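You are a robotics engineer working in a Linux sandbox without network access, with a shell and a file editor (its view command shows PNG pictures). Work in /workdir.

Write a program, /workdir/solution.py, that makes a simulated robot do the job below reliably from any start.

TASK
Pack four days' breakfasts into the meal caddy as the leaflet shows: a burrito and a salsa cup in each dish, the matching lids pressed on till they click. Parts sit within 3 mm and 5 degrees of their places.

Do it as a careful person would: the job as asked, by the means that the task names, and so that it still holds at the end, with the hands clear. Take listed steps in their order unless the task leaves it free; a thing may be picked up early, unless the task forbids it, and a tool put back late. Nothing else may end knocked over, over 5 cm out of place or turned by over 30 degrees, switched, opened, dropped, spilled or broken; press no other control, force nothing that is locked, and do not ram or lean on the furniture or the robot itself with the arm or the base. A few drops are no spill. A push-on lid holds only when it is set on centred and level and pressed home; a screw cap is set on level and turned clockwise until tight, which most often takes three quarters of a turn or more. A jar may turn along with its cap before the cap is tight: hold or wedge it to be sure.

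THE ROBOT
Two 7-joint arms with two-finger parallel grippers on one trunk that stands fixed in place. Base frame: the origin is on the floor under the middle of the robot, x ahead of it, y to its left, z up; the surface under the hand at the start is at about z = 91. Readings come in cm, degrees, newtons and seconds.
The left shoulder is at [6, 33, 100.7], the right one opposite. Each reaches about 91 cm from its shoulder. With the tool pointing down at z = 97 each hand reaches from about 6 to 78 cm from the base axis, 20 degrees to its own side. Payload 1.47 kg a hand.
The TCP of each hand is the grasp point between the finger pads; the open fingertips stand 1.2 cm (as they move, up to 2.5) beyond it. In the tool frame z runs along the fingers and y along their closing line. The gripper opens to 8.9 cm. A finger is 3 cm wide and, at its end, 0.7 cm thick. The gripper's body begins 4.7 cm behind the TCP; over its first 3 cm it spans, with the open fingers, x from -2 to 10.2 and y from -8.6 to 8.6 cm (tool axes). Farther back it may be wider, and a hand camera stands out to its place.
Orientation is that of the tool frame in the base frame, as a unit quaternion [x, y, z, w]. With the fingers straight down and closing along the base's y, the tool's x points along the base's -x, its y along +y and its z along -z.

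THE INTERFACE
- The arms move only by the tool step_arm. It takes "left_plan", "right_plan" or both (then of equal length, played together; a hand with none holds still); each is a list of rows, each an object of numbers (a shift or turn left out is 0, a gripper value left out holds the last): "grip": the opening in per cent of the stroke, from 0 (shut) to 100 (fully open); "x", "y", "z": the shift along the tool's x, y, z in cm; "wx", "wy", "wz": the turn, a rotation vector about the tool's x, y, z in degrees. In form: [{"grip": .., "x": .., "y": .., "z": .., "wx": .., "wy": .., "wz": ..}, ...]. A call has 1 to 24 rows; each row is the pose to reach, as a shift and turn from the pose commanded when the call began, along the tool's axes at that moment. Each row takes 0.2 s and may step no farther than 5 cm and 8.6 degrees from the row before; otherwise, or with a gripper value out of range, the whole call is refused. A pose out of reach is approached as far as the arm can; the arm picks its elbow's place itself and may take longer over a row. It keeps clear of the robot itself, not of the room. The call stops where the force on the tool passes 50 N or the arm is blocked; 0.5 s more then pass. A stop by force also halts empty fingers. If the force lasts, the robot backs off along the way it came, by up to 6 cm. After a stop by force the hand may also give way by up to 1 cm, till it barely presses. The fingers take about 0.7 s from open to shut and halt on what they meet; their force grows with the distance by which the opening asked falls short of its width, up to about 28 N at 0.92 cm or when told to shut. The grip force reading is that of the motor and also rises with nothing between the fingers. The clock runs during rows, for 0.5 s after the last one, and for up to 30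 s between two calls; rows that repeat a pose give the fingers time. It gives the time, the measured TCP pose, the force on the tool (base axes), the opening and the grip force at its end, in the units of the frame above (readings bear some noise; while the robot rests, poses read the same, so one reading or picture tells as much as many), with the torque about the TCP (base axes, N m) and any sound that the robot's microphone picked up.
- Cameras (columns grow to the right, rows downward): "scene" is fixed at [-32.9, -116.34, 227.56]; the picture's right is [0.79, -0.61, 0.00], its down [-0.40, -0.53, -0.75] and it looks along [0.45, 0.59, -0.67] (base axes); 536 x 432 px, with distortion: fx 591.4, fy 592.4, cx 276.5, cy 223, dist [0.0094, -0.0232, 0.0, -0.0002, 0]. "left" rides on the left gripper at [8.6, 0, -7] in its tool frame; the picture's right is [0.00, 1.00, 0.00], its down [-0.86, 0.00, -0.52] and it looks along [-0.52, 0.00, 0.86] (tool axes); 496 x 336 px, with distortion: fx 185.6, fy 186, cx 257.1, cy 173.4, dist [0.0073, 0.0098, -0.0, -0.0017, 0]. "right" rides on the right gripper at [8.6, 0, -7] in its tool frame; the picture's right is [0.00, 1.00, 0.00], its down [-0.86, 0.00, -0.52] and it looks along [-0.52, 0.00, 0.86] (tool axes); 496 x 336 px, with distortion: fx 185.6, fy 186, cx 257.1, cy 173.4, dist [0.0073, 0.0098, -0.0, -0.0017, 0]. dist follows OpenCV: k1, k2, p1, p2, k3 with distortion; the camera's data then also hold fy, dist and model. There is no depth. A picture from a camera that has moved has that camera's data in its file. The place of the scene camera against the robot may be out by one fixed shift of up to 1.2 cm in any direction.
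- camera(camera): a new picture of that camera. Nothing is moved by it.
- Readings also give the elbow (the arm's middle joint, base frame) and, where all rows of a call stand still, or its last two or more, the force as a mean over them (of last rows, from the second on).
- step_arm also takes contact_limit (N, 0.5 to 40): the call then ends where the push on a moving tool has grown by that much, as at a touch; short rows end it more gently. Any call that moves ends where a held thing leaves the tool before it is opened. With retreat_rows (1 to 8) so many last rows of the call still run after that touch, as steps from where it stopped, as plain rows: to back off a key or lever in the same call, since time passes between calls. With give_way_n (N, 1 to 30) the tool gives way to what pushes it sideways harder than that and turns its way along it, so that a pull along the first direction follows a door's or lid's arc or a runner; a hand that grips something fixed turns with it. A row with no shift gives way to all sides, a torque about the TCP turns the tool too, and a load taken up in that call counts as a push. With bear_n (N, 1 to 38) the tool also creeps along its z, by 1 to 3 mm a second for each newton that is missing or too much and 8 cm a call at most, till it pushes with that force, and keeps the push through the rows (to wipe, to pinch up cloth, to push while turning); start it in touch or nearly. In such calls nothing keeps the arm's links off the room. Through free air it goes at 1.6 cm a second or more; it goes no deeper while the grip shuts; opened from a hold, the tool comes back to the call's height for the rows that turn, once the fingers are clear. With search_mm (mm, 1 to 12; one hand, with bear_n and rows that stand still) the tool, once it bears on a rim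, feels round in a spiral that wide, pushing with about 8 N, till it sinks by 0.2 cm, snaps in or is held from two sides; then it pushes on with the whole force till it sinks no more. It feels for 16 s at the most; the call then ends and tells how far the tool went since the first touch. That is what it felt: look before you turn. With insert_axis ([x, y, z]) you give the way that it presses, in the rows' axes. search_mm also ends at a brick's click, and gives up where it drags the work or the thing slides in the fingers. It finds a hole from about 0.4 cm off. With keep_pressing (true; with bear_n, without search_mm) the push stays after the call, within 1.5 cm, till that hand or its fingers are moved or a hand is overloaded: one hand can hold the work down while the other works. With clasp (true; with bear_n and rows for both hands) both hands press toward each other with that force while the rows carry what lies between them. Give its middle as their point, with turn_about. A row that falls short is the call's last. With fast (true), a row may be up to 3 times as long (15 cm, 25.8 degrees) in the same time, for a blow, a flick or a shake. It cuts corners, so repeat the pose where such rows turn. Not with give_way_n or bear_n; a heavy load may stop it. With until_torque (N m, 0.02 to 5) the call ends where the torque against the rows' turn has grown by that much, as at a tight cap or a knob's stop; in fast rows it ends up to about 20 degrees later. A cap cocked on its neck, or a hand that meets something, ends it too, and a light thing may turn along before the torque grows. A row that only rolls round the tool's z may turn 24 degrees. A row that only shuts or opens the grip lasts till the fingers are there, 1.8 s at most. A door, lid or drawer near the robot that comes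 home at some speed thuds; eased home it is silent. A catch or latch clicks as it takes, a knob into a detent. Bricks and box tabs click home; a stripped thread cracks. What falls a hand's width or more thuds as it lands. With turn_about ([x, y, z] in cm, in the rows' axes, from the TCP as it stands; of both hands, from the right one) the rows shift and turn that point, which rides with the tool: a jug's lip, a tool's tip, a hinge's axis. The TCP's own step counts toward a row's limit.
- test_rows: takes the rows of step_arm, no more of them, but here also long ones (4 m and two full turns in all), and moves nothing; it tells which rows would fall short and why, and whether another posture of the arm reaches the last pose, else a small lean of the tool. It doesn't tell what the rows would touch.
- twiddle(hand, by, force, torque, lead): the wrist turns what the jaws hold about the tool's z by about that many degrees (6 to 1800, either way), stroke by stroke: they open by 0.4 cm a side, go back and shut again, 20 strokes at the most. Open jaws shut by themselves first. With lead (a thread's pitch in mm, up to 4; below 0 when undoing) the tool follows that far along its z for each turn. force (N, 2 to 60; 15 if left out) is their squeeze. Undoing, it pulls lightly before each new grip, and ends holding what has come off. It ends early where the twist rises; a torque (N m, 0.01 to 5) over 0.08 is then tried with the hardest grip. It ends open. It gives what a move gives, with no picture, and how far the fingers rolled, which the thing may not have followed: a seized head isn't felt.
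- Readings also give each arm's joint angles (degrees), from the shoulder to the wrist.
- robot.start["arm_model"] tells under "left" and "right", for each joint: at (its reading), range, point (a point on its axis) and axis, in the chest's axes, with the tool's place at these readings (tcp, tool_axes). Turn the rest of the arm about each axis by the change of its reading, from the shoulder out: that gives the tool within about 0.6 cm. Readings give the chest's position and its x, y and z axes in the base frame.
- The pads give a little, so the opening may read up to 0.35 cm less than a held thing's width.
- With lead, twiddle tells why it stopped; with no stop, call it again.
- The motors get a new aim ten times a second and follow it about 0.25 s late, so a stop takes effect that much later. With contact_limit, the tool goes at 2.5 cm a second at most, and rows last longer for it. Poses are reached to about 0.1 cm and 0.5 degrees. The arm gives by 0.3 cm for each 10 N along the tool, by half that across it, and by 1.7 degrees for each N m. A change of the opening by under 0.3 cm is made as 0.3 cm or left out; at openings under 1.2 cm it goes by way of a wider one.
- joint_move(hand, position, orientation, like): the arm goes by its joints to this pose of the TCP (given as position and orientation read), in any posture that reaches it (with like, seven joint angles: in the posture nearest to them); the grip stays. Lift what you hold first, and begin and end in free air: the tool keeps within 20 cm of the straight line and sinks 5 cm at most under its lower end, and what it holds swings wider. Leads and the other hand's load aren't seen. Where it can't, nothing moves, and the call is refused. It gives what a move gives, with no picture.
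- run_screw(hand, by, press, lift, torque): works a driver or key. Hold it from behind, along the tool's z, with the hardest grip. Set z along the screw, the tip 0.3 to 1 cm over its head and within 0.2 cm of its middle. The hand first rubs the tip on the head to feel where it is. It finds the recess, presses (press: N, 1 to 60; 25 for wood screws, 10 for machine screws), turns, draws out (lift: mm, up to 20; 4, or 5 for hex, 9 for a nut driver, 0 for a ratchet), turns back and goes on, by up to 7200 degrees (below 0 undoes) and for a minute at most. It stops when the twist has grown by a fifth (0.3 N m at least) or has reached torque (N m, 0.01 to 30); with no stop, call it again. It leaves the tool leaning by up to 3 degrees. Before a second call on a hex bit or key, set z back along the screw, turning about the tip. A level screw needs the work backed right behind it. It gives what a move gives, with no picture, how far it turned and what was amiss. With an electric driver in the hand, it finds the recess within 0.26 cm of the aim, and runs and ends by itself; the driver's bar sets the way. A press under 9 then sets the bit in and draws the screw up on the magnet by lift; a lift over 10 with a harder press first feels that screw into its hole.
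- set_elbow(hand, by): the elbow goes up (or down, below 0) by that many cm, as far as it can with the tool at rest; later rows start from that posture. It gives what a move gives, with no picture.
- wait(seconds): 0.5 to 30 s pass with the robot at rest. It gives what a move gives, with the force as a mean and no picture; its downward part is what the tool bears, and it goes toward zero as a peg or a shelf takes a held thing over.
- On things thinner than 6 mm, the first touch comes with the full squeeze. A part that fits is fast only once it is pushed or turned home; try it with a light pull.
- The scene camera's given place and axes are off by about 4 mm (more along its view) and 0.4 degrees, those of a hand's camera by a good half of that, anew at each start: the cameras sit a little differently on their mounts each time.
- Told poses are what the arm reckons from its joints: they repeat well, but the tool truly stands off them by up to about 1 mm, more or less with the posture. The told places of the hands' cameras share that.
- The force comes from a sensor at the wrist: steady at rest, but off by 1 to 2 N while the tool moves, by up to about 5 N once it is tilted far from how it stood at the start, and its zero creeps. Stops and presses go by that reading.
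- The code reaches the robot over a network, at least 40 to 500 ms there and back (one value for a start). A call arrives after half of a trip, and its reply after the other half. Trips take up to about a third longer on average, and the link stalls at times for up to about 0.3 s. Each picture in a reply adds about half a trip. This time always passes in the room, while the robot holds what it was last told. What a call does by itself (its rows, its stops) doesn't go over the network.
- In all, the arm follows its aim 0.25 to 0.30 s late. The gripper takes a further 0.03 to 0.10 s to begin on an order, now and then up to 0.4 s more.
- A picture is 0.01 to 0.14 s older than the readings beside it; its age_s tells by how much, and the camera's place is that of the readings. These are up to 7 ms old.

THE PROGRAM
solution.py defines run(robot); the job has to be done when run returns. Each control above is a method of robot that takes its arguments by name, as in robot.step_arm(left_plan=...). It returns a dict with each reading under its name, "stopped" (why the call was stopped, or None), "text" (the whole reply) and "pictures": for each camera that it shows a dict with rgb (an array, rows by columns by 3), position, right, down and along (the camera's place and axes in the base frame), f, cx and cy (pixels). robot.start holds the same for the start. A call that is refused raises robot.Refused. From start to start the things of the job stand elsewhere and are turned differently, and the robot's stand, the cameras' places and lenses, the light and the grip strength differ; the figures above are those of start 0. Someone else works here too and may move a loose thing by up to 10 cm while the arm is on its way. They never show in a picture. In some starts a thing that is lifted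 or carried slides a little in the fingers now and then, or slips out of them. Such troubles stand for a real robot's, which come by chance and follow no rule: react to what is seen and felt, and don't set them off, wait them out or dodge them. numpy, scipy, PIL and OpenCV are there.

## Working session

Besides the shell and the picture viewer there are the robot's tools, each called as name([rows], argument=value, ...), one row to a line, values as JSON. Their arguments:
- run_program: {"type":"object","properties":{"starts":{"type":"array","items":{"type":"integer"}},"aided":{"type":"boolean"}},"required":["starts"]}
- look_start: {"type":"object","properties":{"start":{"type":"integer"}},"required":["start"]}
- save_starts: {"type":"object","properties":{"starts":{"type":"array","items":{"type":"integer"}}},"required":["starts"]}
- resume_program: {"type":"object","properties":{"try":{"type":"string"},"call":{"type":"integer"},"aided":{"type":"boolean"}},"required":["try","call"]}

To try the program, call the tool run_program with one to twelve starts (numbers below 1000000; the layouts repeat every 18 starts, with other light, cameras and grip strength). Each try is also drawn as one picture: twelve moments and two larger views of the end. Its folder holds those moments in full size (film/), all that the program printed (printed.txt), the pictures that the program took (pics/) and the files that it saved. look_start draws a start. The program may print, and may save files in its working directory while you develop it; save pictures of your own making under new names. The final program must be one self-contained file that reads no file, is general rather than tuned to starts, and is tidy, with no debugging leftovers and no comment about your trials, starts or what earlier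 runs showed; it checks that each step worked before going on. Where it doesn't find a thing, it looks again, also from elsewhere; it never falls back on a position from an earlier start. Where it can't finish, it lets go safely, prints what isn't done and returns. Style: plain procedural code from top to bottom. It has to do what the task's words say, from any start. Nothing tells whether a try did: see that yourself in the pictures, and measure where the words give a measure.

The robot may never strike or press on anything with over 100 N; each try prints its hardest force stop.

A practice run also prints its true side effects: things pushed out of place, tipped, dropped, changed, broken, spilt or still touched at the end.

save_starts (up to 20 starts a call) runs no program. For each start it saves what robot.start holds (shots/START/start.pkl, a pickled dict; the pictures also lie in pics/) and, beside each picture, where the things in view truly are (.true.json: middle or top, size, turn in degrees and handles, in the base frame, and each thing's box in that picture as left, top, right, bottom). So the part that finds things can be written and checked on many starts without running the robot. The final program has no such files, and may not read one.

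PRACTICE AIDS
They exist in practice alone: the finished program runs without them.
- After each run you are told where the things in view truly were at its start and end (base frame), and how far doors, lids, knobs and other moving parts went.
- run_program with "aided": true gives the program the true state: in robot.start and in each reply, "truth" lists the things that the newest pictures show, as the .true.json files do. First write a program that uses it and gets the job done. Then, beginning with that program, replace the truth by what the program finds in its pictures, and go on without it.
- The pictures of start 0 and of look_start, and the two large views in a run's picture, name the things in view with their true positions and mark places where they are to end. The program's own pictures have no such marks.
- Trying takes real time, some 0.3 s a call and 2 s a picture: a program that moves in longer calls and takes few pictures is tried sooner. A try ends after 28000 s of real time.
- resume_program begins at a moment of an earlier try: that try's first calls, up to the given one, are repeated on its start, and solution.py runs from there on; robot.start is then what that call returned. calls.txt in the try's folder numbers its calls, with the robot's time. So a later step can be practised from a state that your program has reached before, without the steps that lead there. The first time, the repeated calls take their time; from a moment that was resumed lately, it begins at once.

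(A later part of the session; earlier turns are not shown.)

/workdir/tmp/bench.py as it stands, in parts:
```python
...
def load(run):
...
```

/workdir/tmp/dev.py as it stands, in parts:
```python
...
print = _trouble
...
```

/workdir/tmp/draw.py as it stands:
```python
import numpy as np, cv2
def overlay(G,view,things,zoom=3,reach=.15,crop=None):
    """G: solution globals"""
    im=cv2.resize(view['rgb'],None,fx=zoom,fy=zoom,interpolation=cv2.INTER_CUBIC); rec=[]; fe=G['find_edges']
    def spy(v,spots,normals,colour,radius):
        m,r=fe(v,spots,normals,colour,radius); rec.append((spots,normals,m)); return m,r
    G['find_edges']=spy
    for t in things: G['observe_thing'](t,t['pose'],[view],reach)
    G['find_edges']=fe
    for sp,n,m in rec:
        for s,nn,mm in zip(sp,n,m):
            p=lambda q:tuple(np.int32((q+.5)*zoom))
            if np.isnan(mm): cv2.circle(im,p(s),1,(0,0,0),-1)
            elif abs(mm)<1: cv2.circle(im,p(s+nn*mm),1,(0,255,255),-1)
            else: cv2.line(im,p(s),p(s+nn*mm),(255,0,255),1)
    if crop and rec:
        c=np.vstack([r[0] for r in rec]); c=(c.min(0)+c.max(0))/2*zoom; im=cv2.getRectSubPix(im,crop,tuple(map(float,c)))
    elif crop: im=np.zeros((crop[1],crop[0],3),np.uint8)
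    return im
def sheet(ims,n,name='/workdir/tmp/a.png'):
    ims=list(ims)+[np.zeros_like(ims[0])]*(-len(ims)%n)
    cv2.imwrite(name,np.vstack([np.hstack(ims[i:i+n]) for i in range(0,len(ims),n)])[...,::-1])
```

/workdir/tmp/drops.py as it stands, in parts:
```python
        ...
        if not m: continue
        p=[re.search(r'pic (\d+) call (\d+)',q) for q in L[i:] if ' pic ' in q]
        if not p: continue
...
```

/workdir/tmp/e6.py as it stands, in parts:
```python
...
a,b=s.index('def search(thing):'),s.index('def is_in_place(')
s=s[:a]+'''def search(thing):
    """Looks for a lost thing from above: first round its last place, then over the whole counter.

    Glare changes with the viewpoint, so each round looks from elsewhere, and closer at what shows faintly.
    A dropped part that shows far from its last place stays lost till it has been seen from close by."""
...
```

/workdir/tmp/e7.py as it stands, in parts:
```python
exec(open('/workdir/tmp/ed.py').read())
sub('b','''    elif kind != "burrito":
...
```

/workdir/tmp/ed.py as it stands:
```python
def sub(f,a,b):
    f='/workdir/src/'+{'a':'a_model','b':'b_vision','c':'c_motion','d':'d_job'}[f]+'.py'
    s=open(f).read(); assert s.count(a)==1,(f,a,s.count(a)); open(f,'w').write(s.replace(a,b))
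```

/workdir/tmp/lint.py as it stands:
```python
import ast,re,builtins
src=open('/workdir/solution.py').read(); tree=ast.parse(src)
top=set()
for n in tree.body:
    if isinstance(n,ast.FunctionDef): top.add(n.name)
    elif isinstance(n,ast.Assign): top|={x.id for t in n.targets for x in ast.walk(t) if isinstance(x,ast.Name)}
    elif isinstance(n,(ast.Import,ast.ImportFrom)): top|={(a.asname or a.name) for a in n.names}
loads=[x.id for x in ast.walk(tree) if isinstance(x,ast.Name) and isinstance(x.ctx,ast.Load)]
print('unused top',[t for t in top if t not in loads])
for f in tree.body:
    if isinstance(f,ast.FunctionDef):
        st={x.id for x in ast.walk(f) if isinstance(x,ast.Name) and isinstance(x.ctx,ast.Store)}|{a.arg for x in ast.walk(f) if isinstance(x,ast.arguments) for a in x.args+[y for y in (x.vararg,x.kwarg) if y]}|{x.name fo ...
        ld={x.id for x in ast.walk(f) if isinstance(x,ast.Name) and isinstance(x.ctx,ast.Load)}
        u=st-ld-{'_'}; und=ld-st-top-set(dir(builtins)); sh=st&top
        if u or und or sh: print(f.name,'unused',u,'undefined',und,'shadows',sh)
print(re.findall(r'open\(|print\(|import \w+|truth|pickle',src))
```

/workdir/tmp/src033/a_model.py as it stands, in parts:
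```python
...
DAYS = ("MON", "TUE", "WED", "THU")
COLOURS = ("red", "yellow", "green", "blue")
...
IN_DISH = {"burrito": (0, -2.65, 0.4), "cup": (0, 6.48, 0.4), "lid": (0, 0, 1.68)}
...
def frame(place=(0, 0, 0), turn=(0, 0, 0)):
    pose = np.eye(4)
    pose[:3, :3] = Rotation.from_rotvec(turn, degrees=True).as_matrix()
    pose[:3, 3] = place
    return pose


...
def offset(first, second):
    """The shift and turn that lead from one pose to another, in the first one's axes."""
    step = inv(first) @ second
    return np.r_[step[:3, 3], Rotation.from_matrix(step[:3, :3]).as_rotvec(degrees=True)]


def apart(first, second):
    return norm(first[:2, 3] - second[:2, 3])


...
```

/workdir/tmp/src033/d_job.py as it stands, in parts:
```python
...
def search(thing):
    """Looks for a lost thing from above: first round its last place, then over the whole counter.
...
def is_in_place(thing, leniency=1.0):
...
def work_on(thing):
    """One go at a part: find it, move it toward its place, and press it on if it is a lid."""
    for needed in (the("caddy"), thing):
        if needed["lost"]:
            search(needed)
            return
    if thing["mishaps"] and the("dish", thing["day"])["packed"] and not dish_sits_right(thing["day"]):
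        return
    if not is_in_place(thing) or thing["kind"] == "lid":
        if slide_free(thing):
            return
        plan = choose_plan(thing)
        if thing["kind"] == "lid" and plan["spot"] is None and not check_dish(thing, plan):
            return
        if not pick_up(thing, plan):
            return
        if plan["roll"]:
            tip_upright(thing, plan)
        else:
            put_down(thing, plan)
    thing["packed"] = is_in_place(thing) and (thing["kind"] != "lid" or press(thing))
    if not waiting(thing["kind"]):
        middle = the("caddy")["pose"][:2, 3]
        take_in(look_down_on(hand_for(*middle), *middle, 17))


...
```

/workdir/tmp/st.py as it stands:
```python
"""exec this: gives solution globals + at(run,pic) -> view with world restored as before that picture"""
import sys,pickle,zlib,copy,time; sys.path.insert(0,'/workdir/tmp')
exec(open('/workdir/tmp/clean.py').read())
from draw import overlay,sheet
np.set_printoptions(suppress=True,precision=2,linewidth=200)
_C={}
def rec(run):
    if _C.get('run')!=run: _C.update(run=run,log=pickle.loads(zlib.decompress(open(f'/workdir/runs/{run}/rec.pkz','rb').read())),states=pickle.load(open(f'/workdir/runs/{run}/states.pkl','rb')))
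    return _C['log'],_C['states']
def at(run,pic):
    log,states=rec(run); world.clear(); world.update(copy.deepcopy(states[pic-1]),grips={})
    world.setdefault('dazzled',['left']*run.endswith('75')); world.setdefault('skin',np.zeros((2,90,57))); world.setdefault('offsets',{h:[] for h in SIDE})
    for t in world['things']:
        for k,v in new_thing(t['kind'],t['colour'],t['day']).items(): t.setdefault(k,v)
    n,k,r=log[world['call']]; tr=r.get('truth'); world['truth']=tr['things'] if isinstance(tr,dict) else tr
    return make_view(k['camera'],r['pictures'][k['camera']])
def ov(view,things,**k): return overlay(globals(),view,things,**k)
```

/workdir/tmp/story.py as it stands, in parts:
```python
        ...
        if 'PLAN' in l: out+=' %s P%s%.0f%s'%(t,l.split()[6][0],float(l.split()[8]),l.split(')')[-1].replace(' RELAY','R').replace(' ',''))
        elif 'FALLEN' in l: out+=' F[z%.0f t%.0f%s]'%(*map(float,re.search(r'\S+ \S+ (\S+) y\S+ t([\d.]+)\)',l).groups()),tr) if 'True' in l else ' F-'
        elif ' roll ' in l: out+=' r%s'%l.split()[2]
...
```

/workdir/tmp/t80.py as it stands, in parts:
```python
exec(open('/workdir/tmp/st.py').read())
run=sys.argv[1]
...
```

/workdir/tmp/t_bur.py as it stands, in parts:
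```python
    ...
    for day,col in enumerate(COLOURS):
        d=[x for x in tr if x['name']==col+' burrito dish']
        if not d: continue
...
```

View /workdir/tmp/a.png

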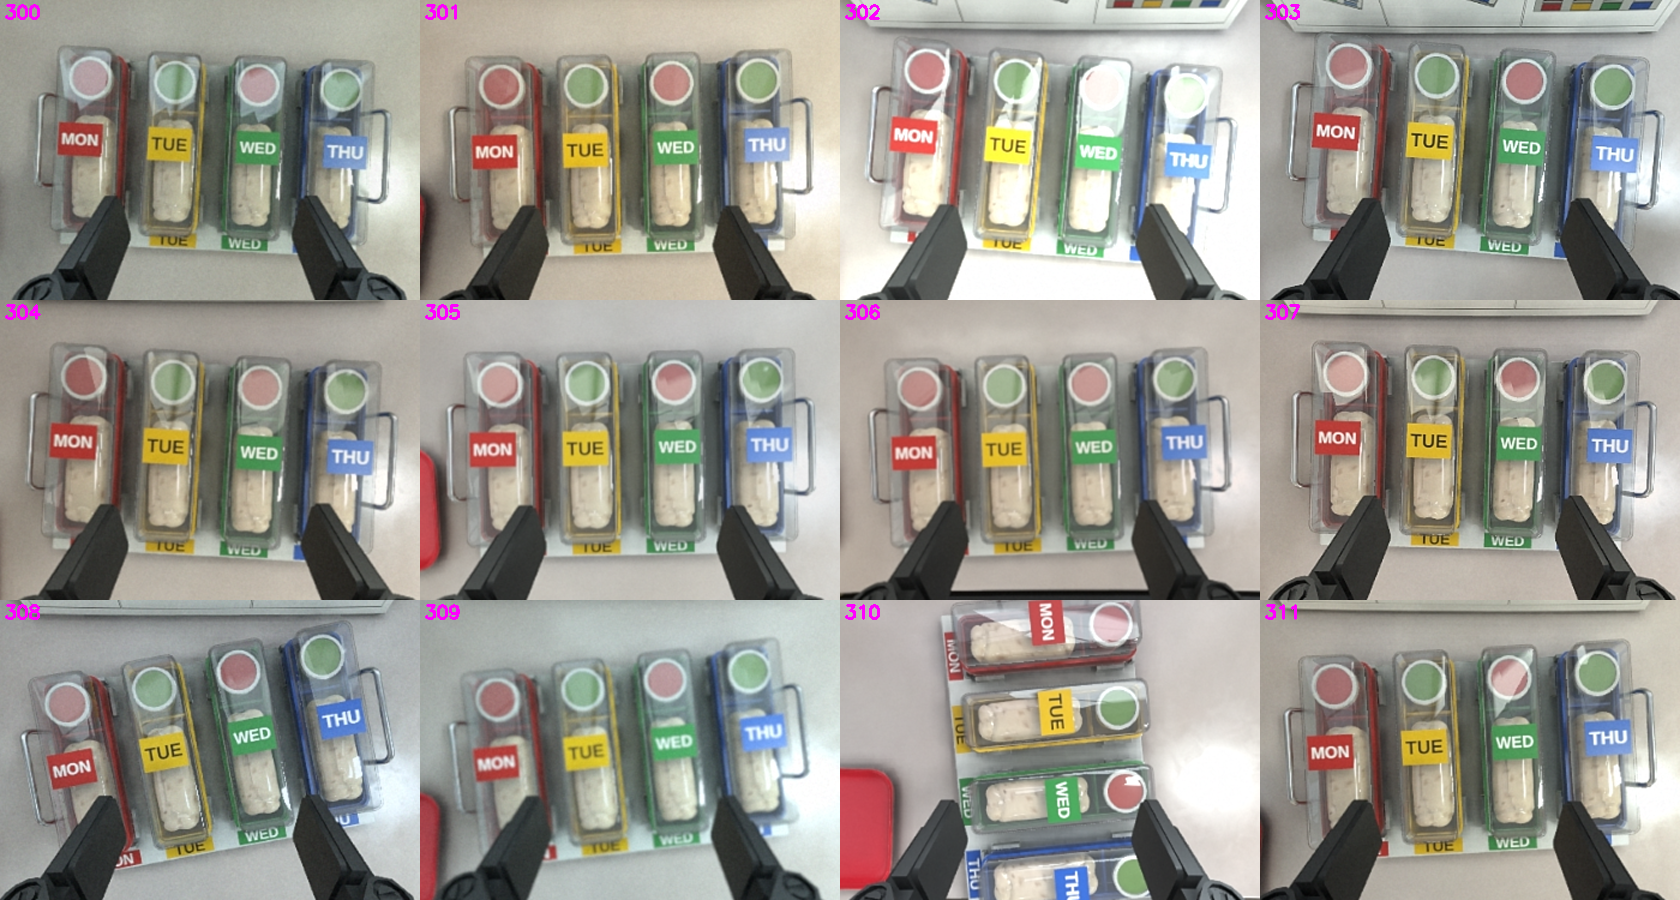

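```bash
cd /workdir; ls runs/033_start301; ls runs/033_start301/pics | grep png | tr '\n' ' '; head -5 runs/033_start301/calls.txt | cut -c1-300; python - <<'E'
import json,glob,numpy as np
for f in sorted(glob.glob('/workdir/runs/033_start301/pics/*.json')):
    if 'true' in f: continue
    j=json.load(open(f)); p=np.array(j['position']); a=np.array(j['along'])
    if p[2]<5: p=p*100
    q=p+a*(94-p[2])/a[2]
    if abs(q[0]-47)<14 and abs(q[1]-5)<18: print(f.split('/')[-1][:-5],p.round(0),q[:2].round(0),end=' | ')
E
```

```text
calls.txt
film
film.png
pics
printed.txt
solution.py
000_left.png 000_right.png 000_scene.png 002_left.png 005_right.png 007_left.png 010_left.png 012_right.png 015_right.png 021_left.png 025_left.png 029_left.png 038_left.png 041_left.png 046_left.png 049_left.png 059_left.png 062_left.png 069_left.png 073_left.png 077_left.png 081_left.png 089_left.png 093_left.png 097_left.png 101_left.png 109_left.png 111_left.png 115_left.png 121_left.png 124_left.png 134_left.png 137_left.png 142_left.png 145_left.png 154_left.png 158_left.png 162_left.png 166_left.png 175_left.png 178_left.png 182_left.png 186_left.png 195_left.png 198_left.png 204_left.png 207_left.png 216_left.png 218_left.png 221_left.png 224_left.png 228_left.png 236_left.png 240_left.png 243_left.png 246_left.png 255_left.png 261_right.png 264_right.png 267_right.png 276_right.png 279_right.png 282_right.png 285_right.png 294_right.png 296_right.png 299_right.png 301_right.png 305_right.png 308_right.png 315_right.png 322_right.png 324_right.png 327_right.png 330_right.png 338_right.png 344_right.png 346_right.png 349_right.png 353_right.png 360_right.png 367_right.png 369_right.png 372_right.png 375_right.png 383_right.png 388_right.png 1 3.2 s joint_move
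2 3.6 s camera
3 7.1 s joint_move
4 7.5 s camera
5 10.2 s step_arm
000_left [ 25.  19. 127.] [45. 19.] | 000_right [ 30.  -7. 129.] [51. -8.] | 000_scene [-29. 108. 197.] [51.  8.] | 010_left [ 61.  15. 126.] [61. 15.] | 029_left [ 56.  11. 107.] [48. 11.] | 038_left [ 56.  11. 107.] [48. 11.] | 049_left [ 56.  20. 107.] [48. 19.] | 059_left [ 56.  20. 107.] [48. 19.] | 081_left [ 57.  -6. 107.] [49. -6.] | 089_left [ 57.  -6. 107.] [49. -6.] | 101_left [ 56.   2. 107.] [48.  2.] | 109_left [ 56.   2. 107.] [49.  2.] | 111_left [ 47.   6. 118.] [47.  6.] | 124_left [ 56.  20. 108.] [47. 19.] | 134_left [ 56.  20. 108.] [47. 19.] | 145_left [ 56.   3. 108.] [48.  2.] | 154_left [ 56.   2. 108.] [48.  2.] | 166_left [ 56.  11. 108.] [47. 11.] | 175_left [ 56.  11. 108.] [47. 11.] | 178_left [ 53.  11. 109.] [44. 11.] | 182_left [ 53.  11. 104.] [48. 11.] | 186_left [ 56.  11. 109.] [47. 11.] | 195_left [ 56.  11. 109.] [47. 11.] | 207_left [ 57.  -6. 108.] [48. -6.] | 216_left [ 56.  -6. 109.] [48. -6.] | 218_left [ 47.   6. 118.] [47.  6.] | 224_left [ 37.   2. 102.] [33.  5.] | 228_left [ 56.  18. 109.] [47. 20.] | 236_left [ 56.  18. 109.] [47. 20.] | 246_left [ 56.   1. 109.] [47.  5.] | 255_left [ 55.   1. 109.] [47.  5.] | 267_right [ 56.  -5. 109.] [ 48. -10.] | 276_right [ 56.  -5. 109.] [ 48. -10.] | 285_right [ 54.  13. 111.] [49.  9.] | 294_right [ 54.  13. 111.] [48.  9.] | 296_right [ 47.   6. 118.] [47.  7.] | 299_right [ 57.  -6. 109.] [48. -7.] | 308_right [ 57.  -6. 109.] [47. -6.] | 315_right [ 57.  -6. 109.] [48. -6.] | 322_right [ 57.   2. 109.] [47.  2.] | 330_right [ 56.   3. 109.] [47.  2.] | 338_right [ 57.   3. 109.] [47.  2.] | 344_right [ 56.  11. 109.] [47. 11.] | 353_right [ 56.  11. 109.] [47. 11.] | 360_right [ 56.  11. 109.] [47. 11.] | 367_right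 [ 53.  20. 112.] [49. 19.] | 375_right [ 53.  20. 112.] [49. 19.] | 383_right [ 53.  20. 112.] [49. 19.] | 388_right [ 47.   6. 118.] [47.  6.] | 
```

```bash
cd /workdir; python - <<'E'
import cv2,numpy as np
names=['145_left','154_left','218_left','246_left','255_left','322_right']
ims=[]
for n in names:
    im=cv2.imread(f'/workdir/runs/033_start301/pics/{n}.png')[20:300,130:390]
    im=cv2.resize(im,None,fx=2,fy=2,interpolation=cv2.INTER_CUBIC); cv2.putText(im,n,(5,20),0,.7,(255,0,255),2); ims.append(im)
cv2.imwrite('/workdir/tmp/a.png',np.vstack([np.hstack(ims[:3]),np.hstack(ims[3:])]))
E
```

```text
(no output)
```

View /workdir/tmp/a.png

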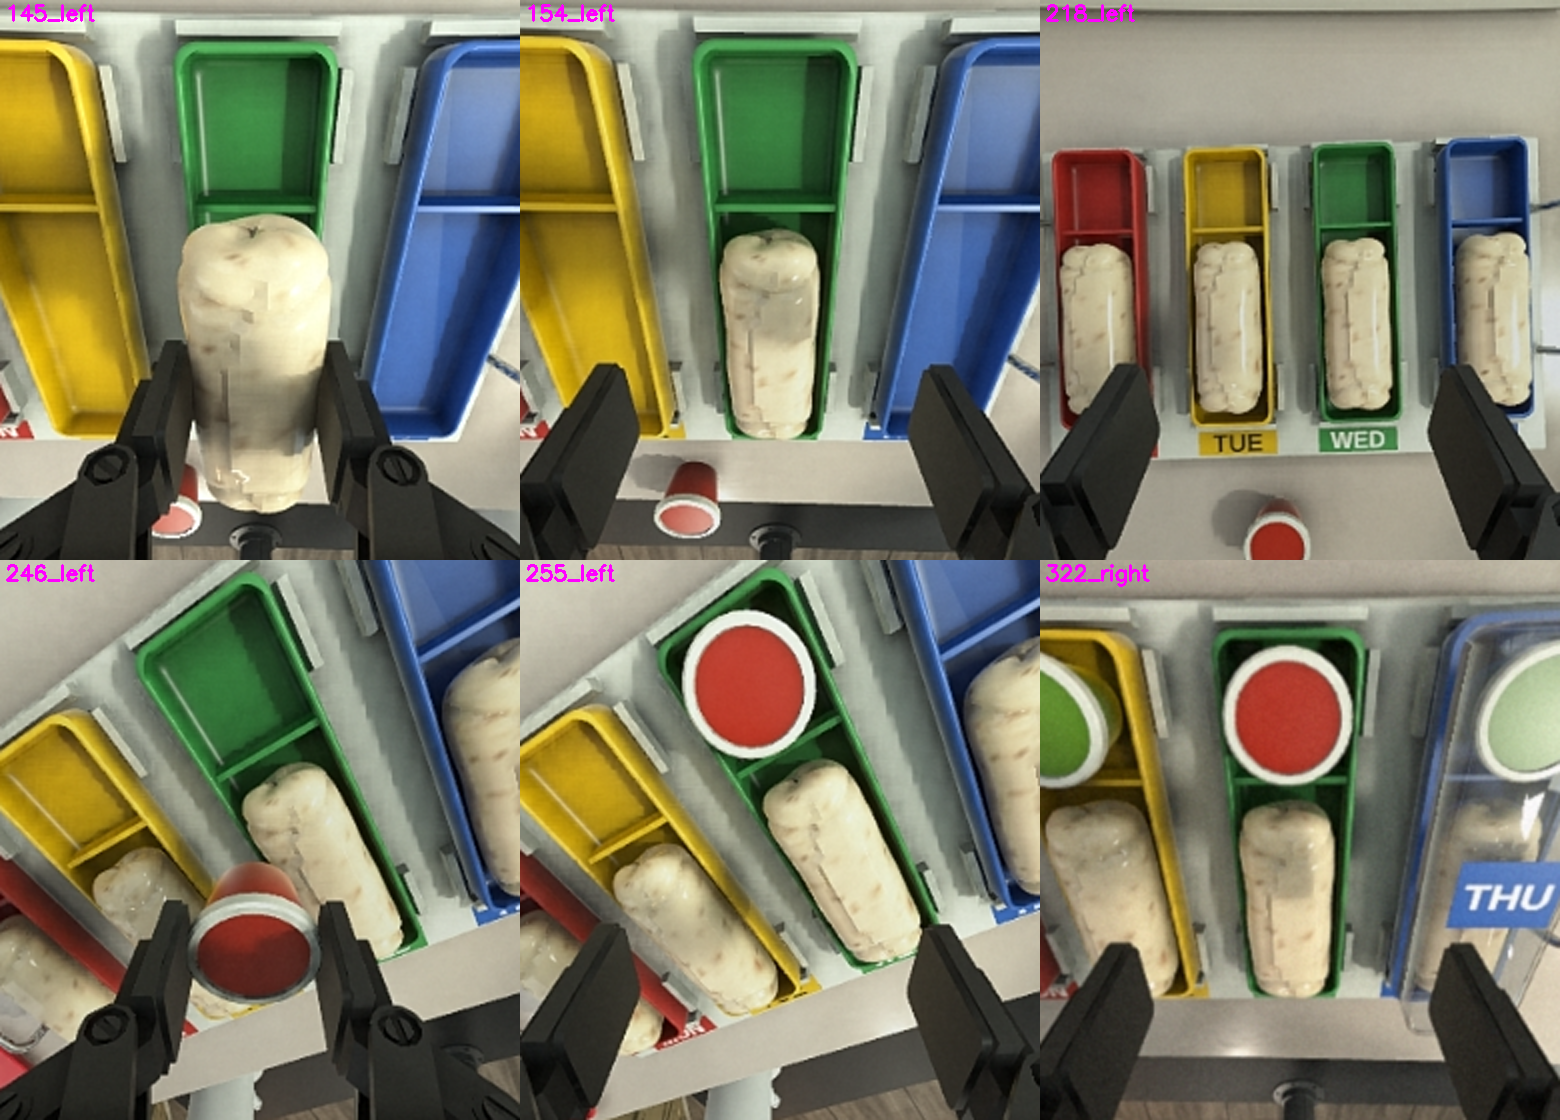

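```bash
cd /workdir; cat > tmp/t81.py <<'E'
import re,glob
exec(open('/workdir/tmp/st.py').read())
rows=[]
for f in sorted(glob.glob('/workdir/runs/0*/out.txt')):
    run=f.split('/')[-2]
    if run[:3] not in ('012','017','019','024','026','027','029','031','032'): continue
    try: log=pickle.loads(zlib.decompress(open(f'/workdir/runs/{run}/rec.pkz','rb').read()))
    except Exception: continue
    call=0
    for l in open(f):
        m=re.search(r'pic (\d+) call (\d+)',l)
        if m: pic,call=int(m.group(1)),int(m.group(2))
        if 'PLAN' in l: plan=l
        m=re.search(r'put (\w+) (burrito|cup)\s+\[(.*?)\] ([\d.]+).*tilt (\d+)',l)
        if m and 'RELAY' not in plan and call<len(log):
            tr=log[call][2].get('truth'); P=lambda x:frame(x['centre'],(0,0,x['yaw'])); day=DAYS.index(m.group(1))
            d=[x for x in tr if x['name']==COLOURS[day]+' burrito dish']; c=[x for x in tr if 'caddy' in x['name']]
            if not d or not c: continue
            g=P(d[0])@frame(IN_DISH[m.group(2)]); x=[x for x in tr if x['name'].split()[-1]==m.group(2) and apart(P(x),g)<3]
            if not x: continue
            o=offset(g,P(x[0])); e=[float(v) for v in m.group(3).split()]
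            t=re.findall(r't([\d.]+)\)',plan)
            rows.append((run,pic,m.group(2),e[0],e[1],o[0],o[1],float(m.group(4)),int(m.group(5)),float(t[-1]),int(re.search(r'try (\d+)',plan).group(1))))
pickle.dump(rows,open('/workdir/tmp/puts.pkl','wb'))
E
python tmp/t81.py; python - <<'E'
import pickle,numpy as np
np.set_printoptions(suppress=True,precision=2)
rows=pickle.load(open('/workdir/tmp/puts.pkl','rb'))
for k in ('burrito','cup'):
    R=[r for r in rows if r[2]==k and r[8]==0 and not r[0].endswith('75')]; A=np.array([r[3:] for r in R]); ok=np.abs(A[:,:4]).max(1)<1; A=A[ok]; R=[r for r,o in zip(R,ok) if o]
    print(k,len(A),'meas mean',A[:,:2].mean(0),'sd',A[:,:2].std(0),'true mean',A[:,2:4].mean(0),'sd',A[:,2:4].std(0),'diff sd',(A[:,:2]-A[:,2:4]).std(0))
    for r in R:
        if np.hypot(r[3],r[4])>.19 or np.hypot(r[5],r[6])>.22: print('  ',r[0],r[1],np.array(r[3:]))
E
grep -h "put .* burrito" runs/02[58]_*/out.txt | sed 's/.*\[//; s/\].*//' | python -c "
import sys,numpy as np
A=np.array([l.split() for l in sys.stdin],float); A=A[np.abs(A[:,:2]).max(1)<1]; print(len(A),A.mean(0).round(2),A.std(0).round(2),np.sort(np.hypot(A[:,0],A[:,1]))[-20:].round(2))"
```

```text
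burrito 292 meas mean [ 0.05 -0.05] sd [0.1  0.11] true mean [ 0.02 -0.02] sd [0.09 0.11] diff sd [0.07 0.06]
   012_start37 42 [ 0.19 -0.1   0.09 -0.05  0.92  0.   10.    1.  ]
   012_start37 46 [ 0.17 -0.18  0.1  -0.15  0.9   0.   25.    1.  ]
   012_start39 31 [ 0.16 -0.12  0.02 -0.07  0.85  0.    0.    1.  ]
   012_start39 35 [ 0.19 -0.02  0.13  0.02  0.87  0.    0.    1.  ]
   012_start41 40 [ 0.31 -0.03  0.26 -0.07  0.92  0.   18.    1.  ]
   012_start41 44 [ 0.29  0.1   0.26  0.03  0.75  0.   39.    1.  ]
   012_start42 35 [0.19 0.01 0.08 0.05 0.92 0.   0.   1.  ]
   012_start43 43 [0.19 0.08 0.1  0.02 0.92 0.   0.   1.  ]
   012_start45 31 [ 0.2   0.02 -0.06  0.15  0.92  0.    0.    1.  ]
   012_start48 31 [0.21 0.14 0.13 0.15 0.68 0.   0.   1.  ]
   012_start48 35 [ 0.13 -0.22  0.05 -0.15  0.87  0.    0.    1.  ]
   012_start48 39 [ 0.14 -0.16 -0.01 -0.05  0.82  0.    0.    1.  ]
   012_start50 39 [ 0.3  -0.11  0.28 -0.04  0.8   0.   10.    1.  ]
   012_start51 39 [ 0.18 -0.15 -0.   -0.16  0.92  0.   18.    1.  ]
   017_start59 35 [ 0.07 -0.2  -0.1  -0.15  0.92  0.    0.    1.  ]
   017_start59 43 [ 0.22 -0.11  0.15 -0.16  0.88  0.   18.    1.  ]
   017_start61 39 [ 0.11 -0.19  0.09 -0.18  0.87  0.    0.    1.  ]
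   017_start62 43 [ 0.12 -0.21  0.   -0.15  0.88  0.    0.    1.  ]
   017_start63 31 [ 0.13 -0.3   0.09 -0.05  0.72  0.    0.    1.  ]
   017_start65 39 [ 0.13 -0.05  0.19 -0.15  0.92  0.    0.    1.  ]
   019_start72 35 [  0.3   -0.06   0.21  -0.06   0.92   0.   180.     4.  ]
   019_start77 45 [  0.11  -0.33   0.14  -0.36   0.86   0.   141.     1.  ]
   019_start79 35 [  0.03  -0.43   0.14  -0.47   0.92   0.   180.     1.  ]
   019_start81 27 [ -0.09  -0.44  -0.1   -0.36   0.92   0.   180.     1.  ]
   019_start81 43 [  0.16  -0.14   0.1   -0.15   0.92   0.   180.     1.  ]
   024_start82 144 [ -0.03  -0.21  -0.09  -0.05   0.88   0.   180.     2.  ]
   024_start84 49 [  0.2   -0.5    0.16  -0.45   0.68   0.   180.     1.  ]
   024_start85 37 [  0.02  -0.38  -0.1   -0.35   0.92   0.   180.     1.  ]
   024_start86 48 [  0.11   0.35   0.1    0.35   0.92   0.   180.     3.  ]
   024_start86 56 [  0.2   -0.14   0.14  -0.15   0.84   0.   170.     1.  ]
   024_start87 39 [  0.03  -0.3    0.01  -0.36   0.92   0.   170.     1.  ]
   024_start87 83 [  0.16   0.03   0.17   0.16   0.82   0.   170.    18.  ]
   026_start84 36 [  0.22  -0.13   0.19   0.06   0.61   0.   180.     5.  ]
   026_start87 42 [  0.12  -0.33   0.16  -0.35   0.92   0.   170.     1.  ]
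   026_start89 46 [  0.12  -0.48   0.05  -0.35   0.79   0.   170.     1.  ]
   027_start80 37 [  0.14  -0.15   0.1   -0.05   0.87   0.   180.     1.  ]
   027_start84 35 [  0.26  -0.07   0.24  -0.04   0.92   0.   180.     4.  ]
   027_start87 42 [  0.04  -0.35  -0.04  -0.36   0.89   0.   170.     1.  ]
   029_start100 48 [ -0.25   0.02  -0.29   0.16   0.93   0.   148.     5.  ]
   029_start100 52 [  0.1    0.09   0.07   0.24   0.81   0.   180.     6.  ]
   029_start101 55 [ -0.36  -0.01  -0.22  -0.11   0.92   0.   162.     9.  ]
   029_start101 73 [  0.06   0.15   0.04   0.23   0.55   0.   180.     5.  ]
   029_start88 53 [  0.19  -0.06   0.14  -0.05   0.89   0.   180.     5.  ]
   029_start97 38 [  0.3   -0.02   0.27  -0.04   0.92   0.   170.     5.  ]
   029_start97 55 [  0.22  -0.02   0.27  -0.04   0.85   0.   180.     5.  ]
   029_start98 36 [ -0.22  -0.08  -0.2   -0.05   0.87   0.   155.     5.  ]
   029_start98 49 [ -0.26   0.12  -0.3    0.05   0.86   0.   141.     5.  ]
   029_start99 43 [  0.2   -0.16   0.09  -0.05   0.85   0.   180.     9.  ]
   029_start99 51 [  0.14  -0.16   0.2   -0.14   0.89   0.   180.     1.  ]
   029_start99 60 [ -0.41  -0.    -0.21   0.04   0.89   0.   155.     5.  ]
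   031_start100 55 [  0.17  -0.16   0.14  -0.05   0.68   0.   170.     8.  ]
   031_start102 55 [  0.05  -0.18  -0.15  -0.26   0.86   0.   134.     7.  ]
   032_start105 37 [  0.19   0.03   0.23   0.06   0.92   0.   180.     3.  ]
   032_start105 63 [  0.21  -0.1    0.14  -0.15   0.92   0.   162.     7.  ]
   032_start106 50 [  0.04  -0.41   0.06  -0.35   0.92   0.   180.     1.  ]
   032_start106 58 [  0.01  -0.32  -0.    -0.16   0.92   0.   180.     1.  ]
   032_start106 66 [ -0.05  -0.47  -0.04  -0.46   0.92   0.   180.     1.  ]
   032_start106 74 [  0.24  -0.02   0.14   0.05   0.83   0.   170.     1.  ]
   032_start108 52 [  0.06  -0.49  -0.01  -0.45   0.85   0.   180.     1.  ]
   032_start108 63 [ -0.11   0.05  -0.19   0.16   0.85   0.   180.     7.  ]
   032_start95 57 [  0.17  -0.15   0.    -0.16   0.86   0.   141.     1.  ]
cup 239 meas mean [ 0.02 -0.01] sd [0.08 0.06] true mean [ 0.   -0.01] sd [0.1  0.09] diff sd [0.06 0.06]
   019_start72 55 [  0.09   0.18   0.03   0.22   0.95   0.   160.     3.  ]
   019_start73 92 [ -0.15  -0.03  -0.21  -0.08   0.95   0.   160.     8.  ]
   019_start79 64 [  0.34  -0.02   0.38  -0.02   0.96   0.   170.     1.  ]
   019_start81 67 [  0.4   -0.06   0.37   0.04   0.95   0.   155.     1.  ]
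   024_start80 51 [  0.27  -0.01   0.2    0.02   0.97   0.   180.     1.  ]
   024_start82 102 [ -0.02   0.01   0.3   -0.69   0.96   0.   170.     1.  ]
   024_start87 123 [  0.35   0.09   0.23   0.06   0.97   0.   180.     1.  ]
   026_start80 52 [  0.43   0.02   0.4    0.02   0.97   0.   180.     1.  ]
   026_start87 127 [  0.35   0.08   0.22   0.16   0.97   0.   180.     1.  ]
   027_start80 50 [  0.31   0.03   0.3    0.02   0.97   0.   180.     1.  ]
   027_start87 90 [  0.32  -0.04   0.34  -0.03   0.97   0.   180.     1.  ]
   032_start108 79 [  0.25   0.04   0.23   0.12   0.97   0.   180.     1.  ]
99 [ 0.04 -0.03  0.    1.07] [0.08 0.06 0.   1.14] [0.14 0.14 0.14 0.14 0.14 0.15 0.15 0.15 0.15 0.15 0.17 0.17 0.18 0.19
 0.2  0.21 0.22 0.24 0.24 0.26]
```

```bash
cd /workdir; grep -n "leniency" src/d_job.py; cat > tmp/e1.py <<'E'
exec(open('/workdir/tmp/ed.py').read())
sub('d','''    """One go at a part: find it, move it toward its place, and press it on if it is a lid."""
''','''    """One go at a part: find it, move it toward its place, and press it on if it is a lid.

    What lies loose in a dish is held to a closer measure in its first goes."""
    leniency = 0.8 if thing["kind"] in ("burrito", "cup") and thing["tries"] < 4 else 1
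''')
sub('d','''    if not is_in_place(thing) or thing["kind"] == "lid":''','''    if not is_in_place(thing, leniency) or thing["kind"] == "lid":''')
sub('d','''    thing["packed"] = is_in_place(thing) and (''','''    thing["packed"] = is_in_place(thing, leniency) and (''')
E
grep -q "closer measure" src/d_job.py || python tmp/e1.py; ./build.sh clean; python tmp/lint.py; diff tmp/src033/d_job.py src/d_job.py; rm -rf tmp/src034; cp -r src tmp/src034; md5sum solution.py
```

```text
74:def is_in_place(thing, leniency=1.0):
81:    return (norm(np.divide((across, along), LEEWAY[thing["kind"]])) < leniency
82:            and abs(up) < 0.3 and turn < 3.5 * leniency and thing["pose"][2, 2] > 0.998)
unused top ['run']
attempt unused set() undefined {'trouble'} shadows set()
['import product', 'import cv2', 'import numpy', 'import inv', 'import eigh', 'import gaussian_filter1d', 'import Rotation', 'print(', 'print(']
316c316,319
<     """One go at a part: find it, move it toward its place, and press it on if it is a lid."""
---
>     """One go at a part: find it, move it toward its place, and press it on if it is a lid.
> 
>     What lies loose in a dish is held to a closer measure in its first goes."""
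>     leniency = 0.8 if thing["kind"] in ("burrito", "cup") and thing["tries"] < 4 else 1
323c326
<     if not is_in_place(thing) or thing["kind"] == "lid":
---
>     if not is_in_place(thing, leniency) or thing["kind"] == "lid":
335c338
<     thing["packed"] = is_in_place(thing) and (thing["kind"] != "lid" or press(thing))
---
>     thing["packed"] = is_in_place(thing, leniency) and (thing["kind"] != "lid" or press(thing))
0798671d658c6cc492117fd83f9f8eeb  solution.py
```

```bash
cd /workdir; sed -i 's/turn < 3.5 \* leniency and/turn < 3.5 * max(leniency, 1) and/' src/d_job.py; ./build.sh clean; grep -n "leniency" solution.py; rm -rf tmp/src034; cp -r src tmp/src034; md5sum solution.py; ls runs | tail -2
```

```text
1342:def is_in_place(thing, leniency=1.0):
1349:    return (norm(np.divide((across, along), LEEWAY[thing["kind"]])) < leniency
1350:            and abs(up) < 0.3 and turn < 3.5 * max(leniency, 1) and thing["pose"][2, 2] > 0.998)
1587:    leniency = 0.8 if thing["kind"] in ("burrito", "cup") and thing["tries"] < 4 else 1
1594:    if not is_in_place(thing, leniency) or thing["kind"] == "lid":
1606:    thing["packed"] = is_in_place(thing, leniency) and (thing["kind"] != "lid" or press(thing))
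c1c0dfce97155747ee4b02673b7e47b3  solution.py
033_start310
033_start311
```

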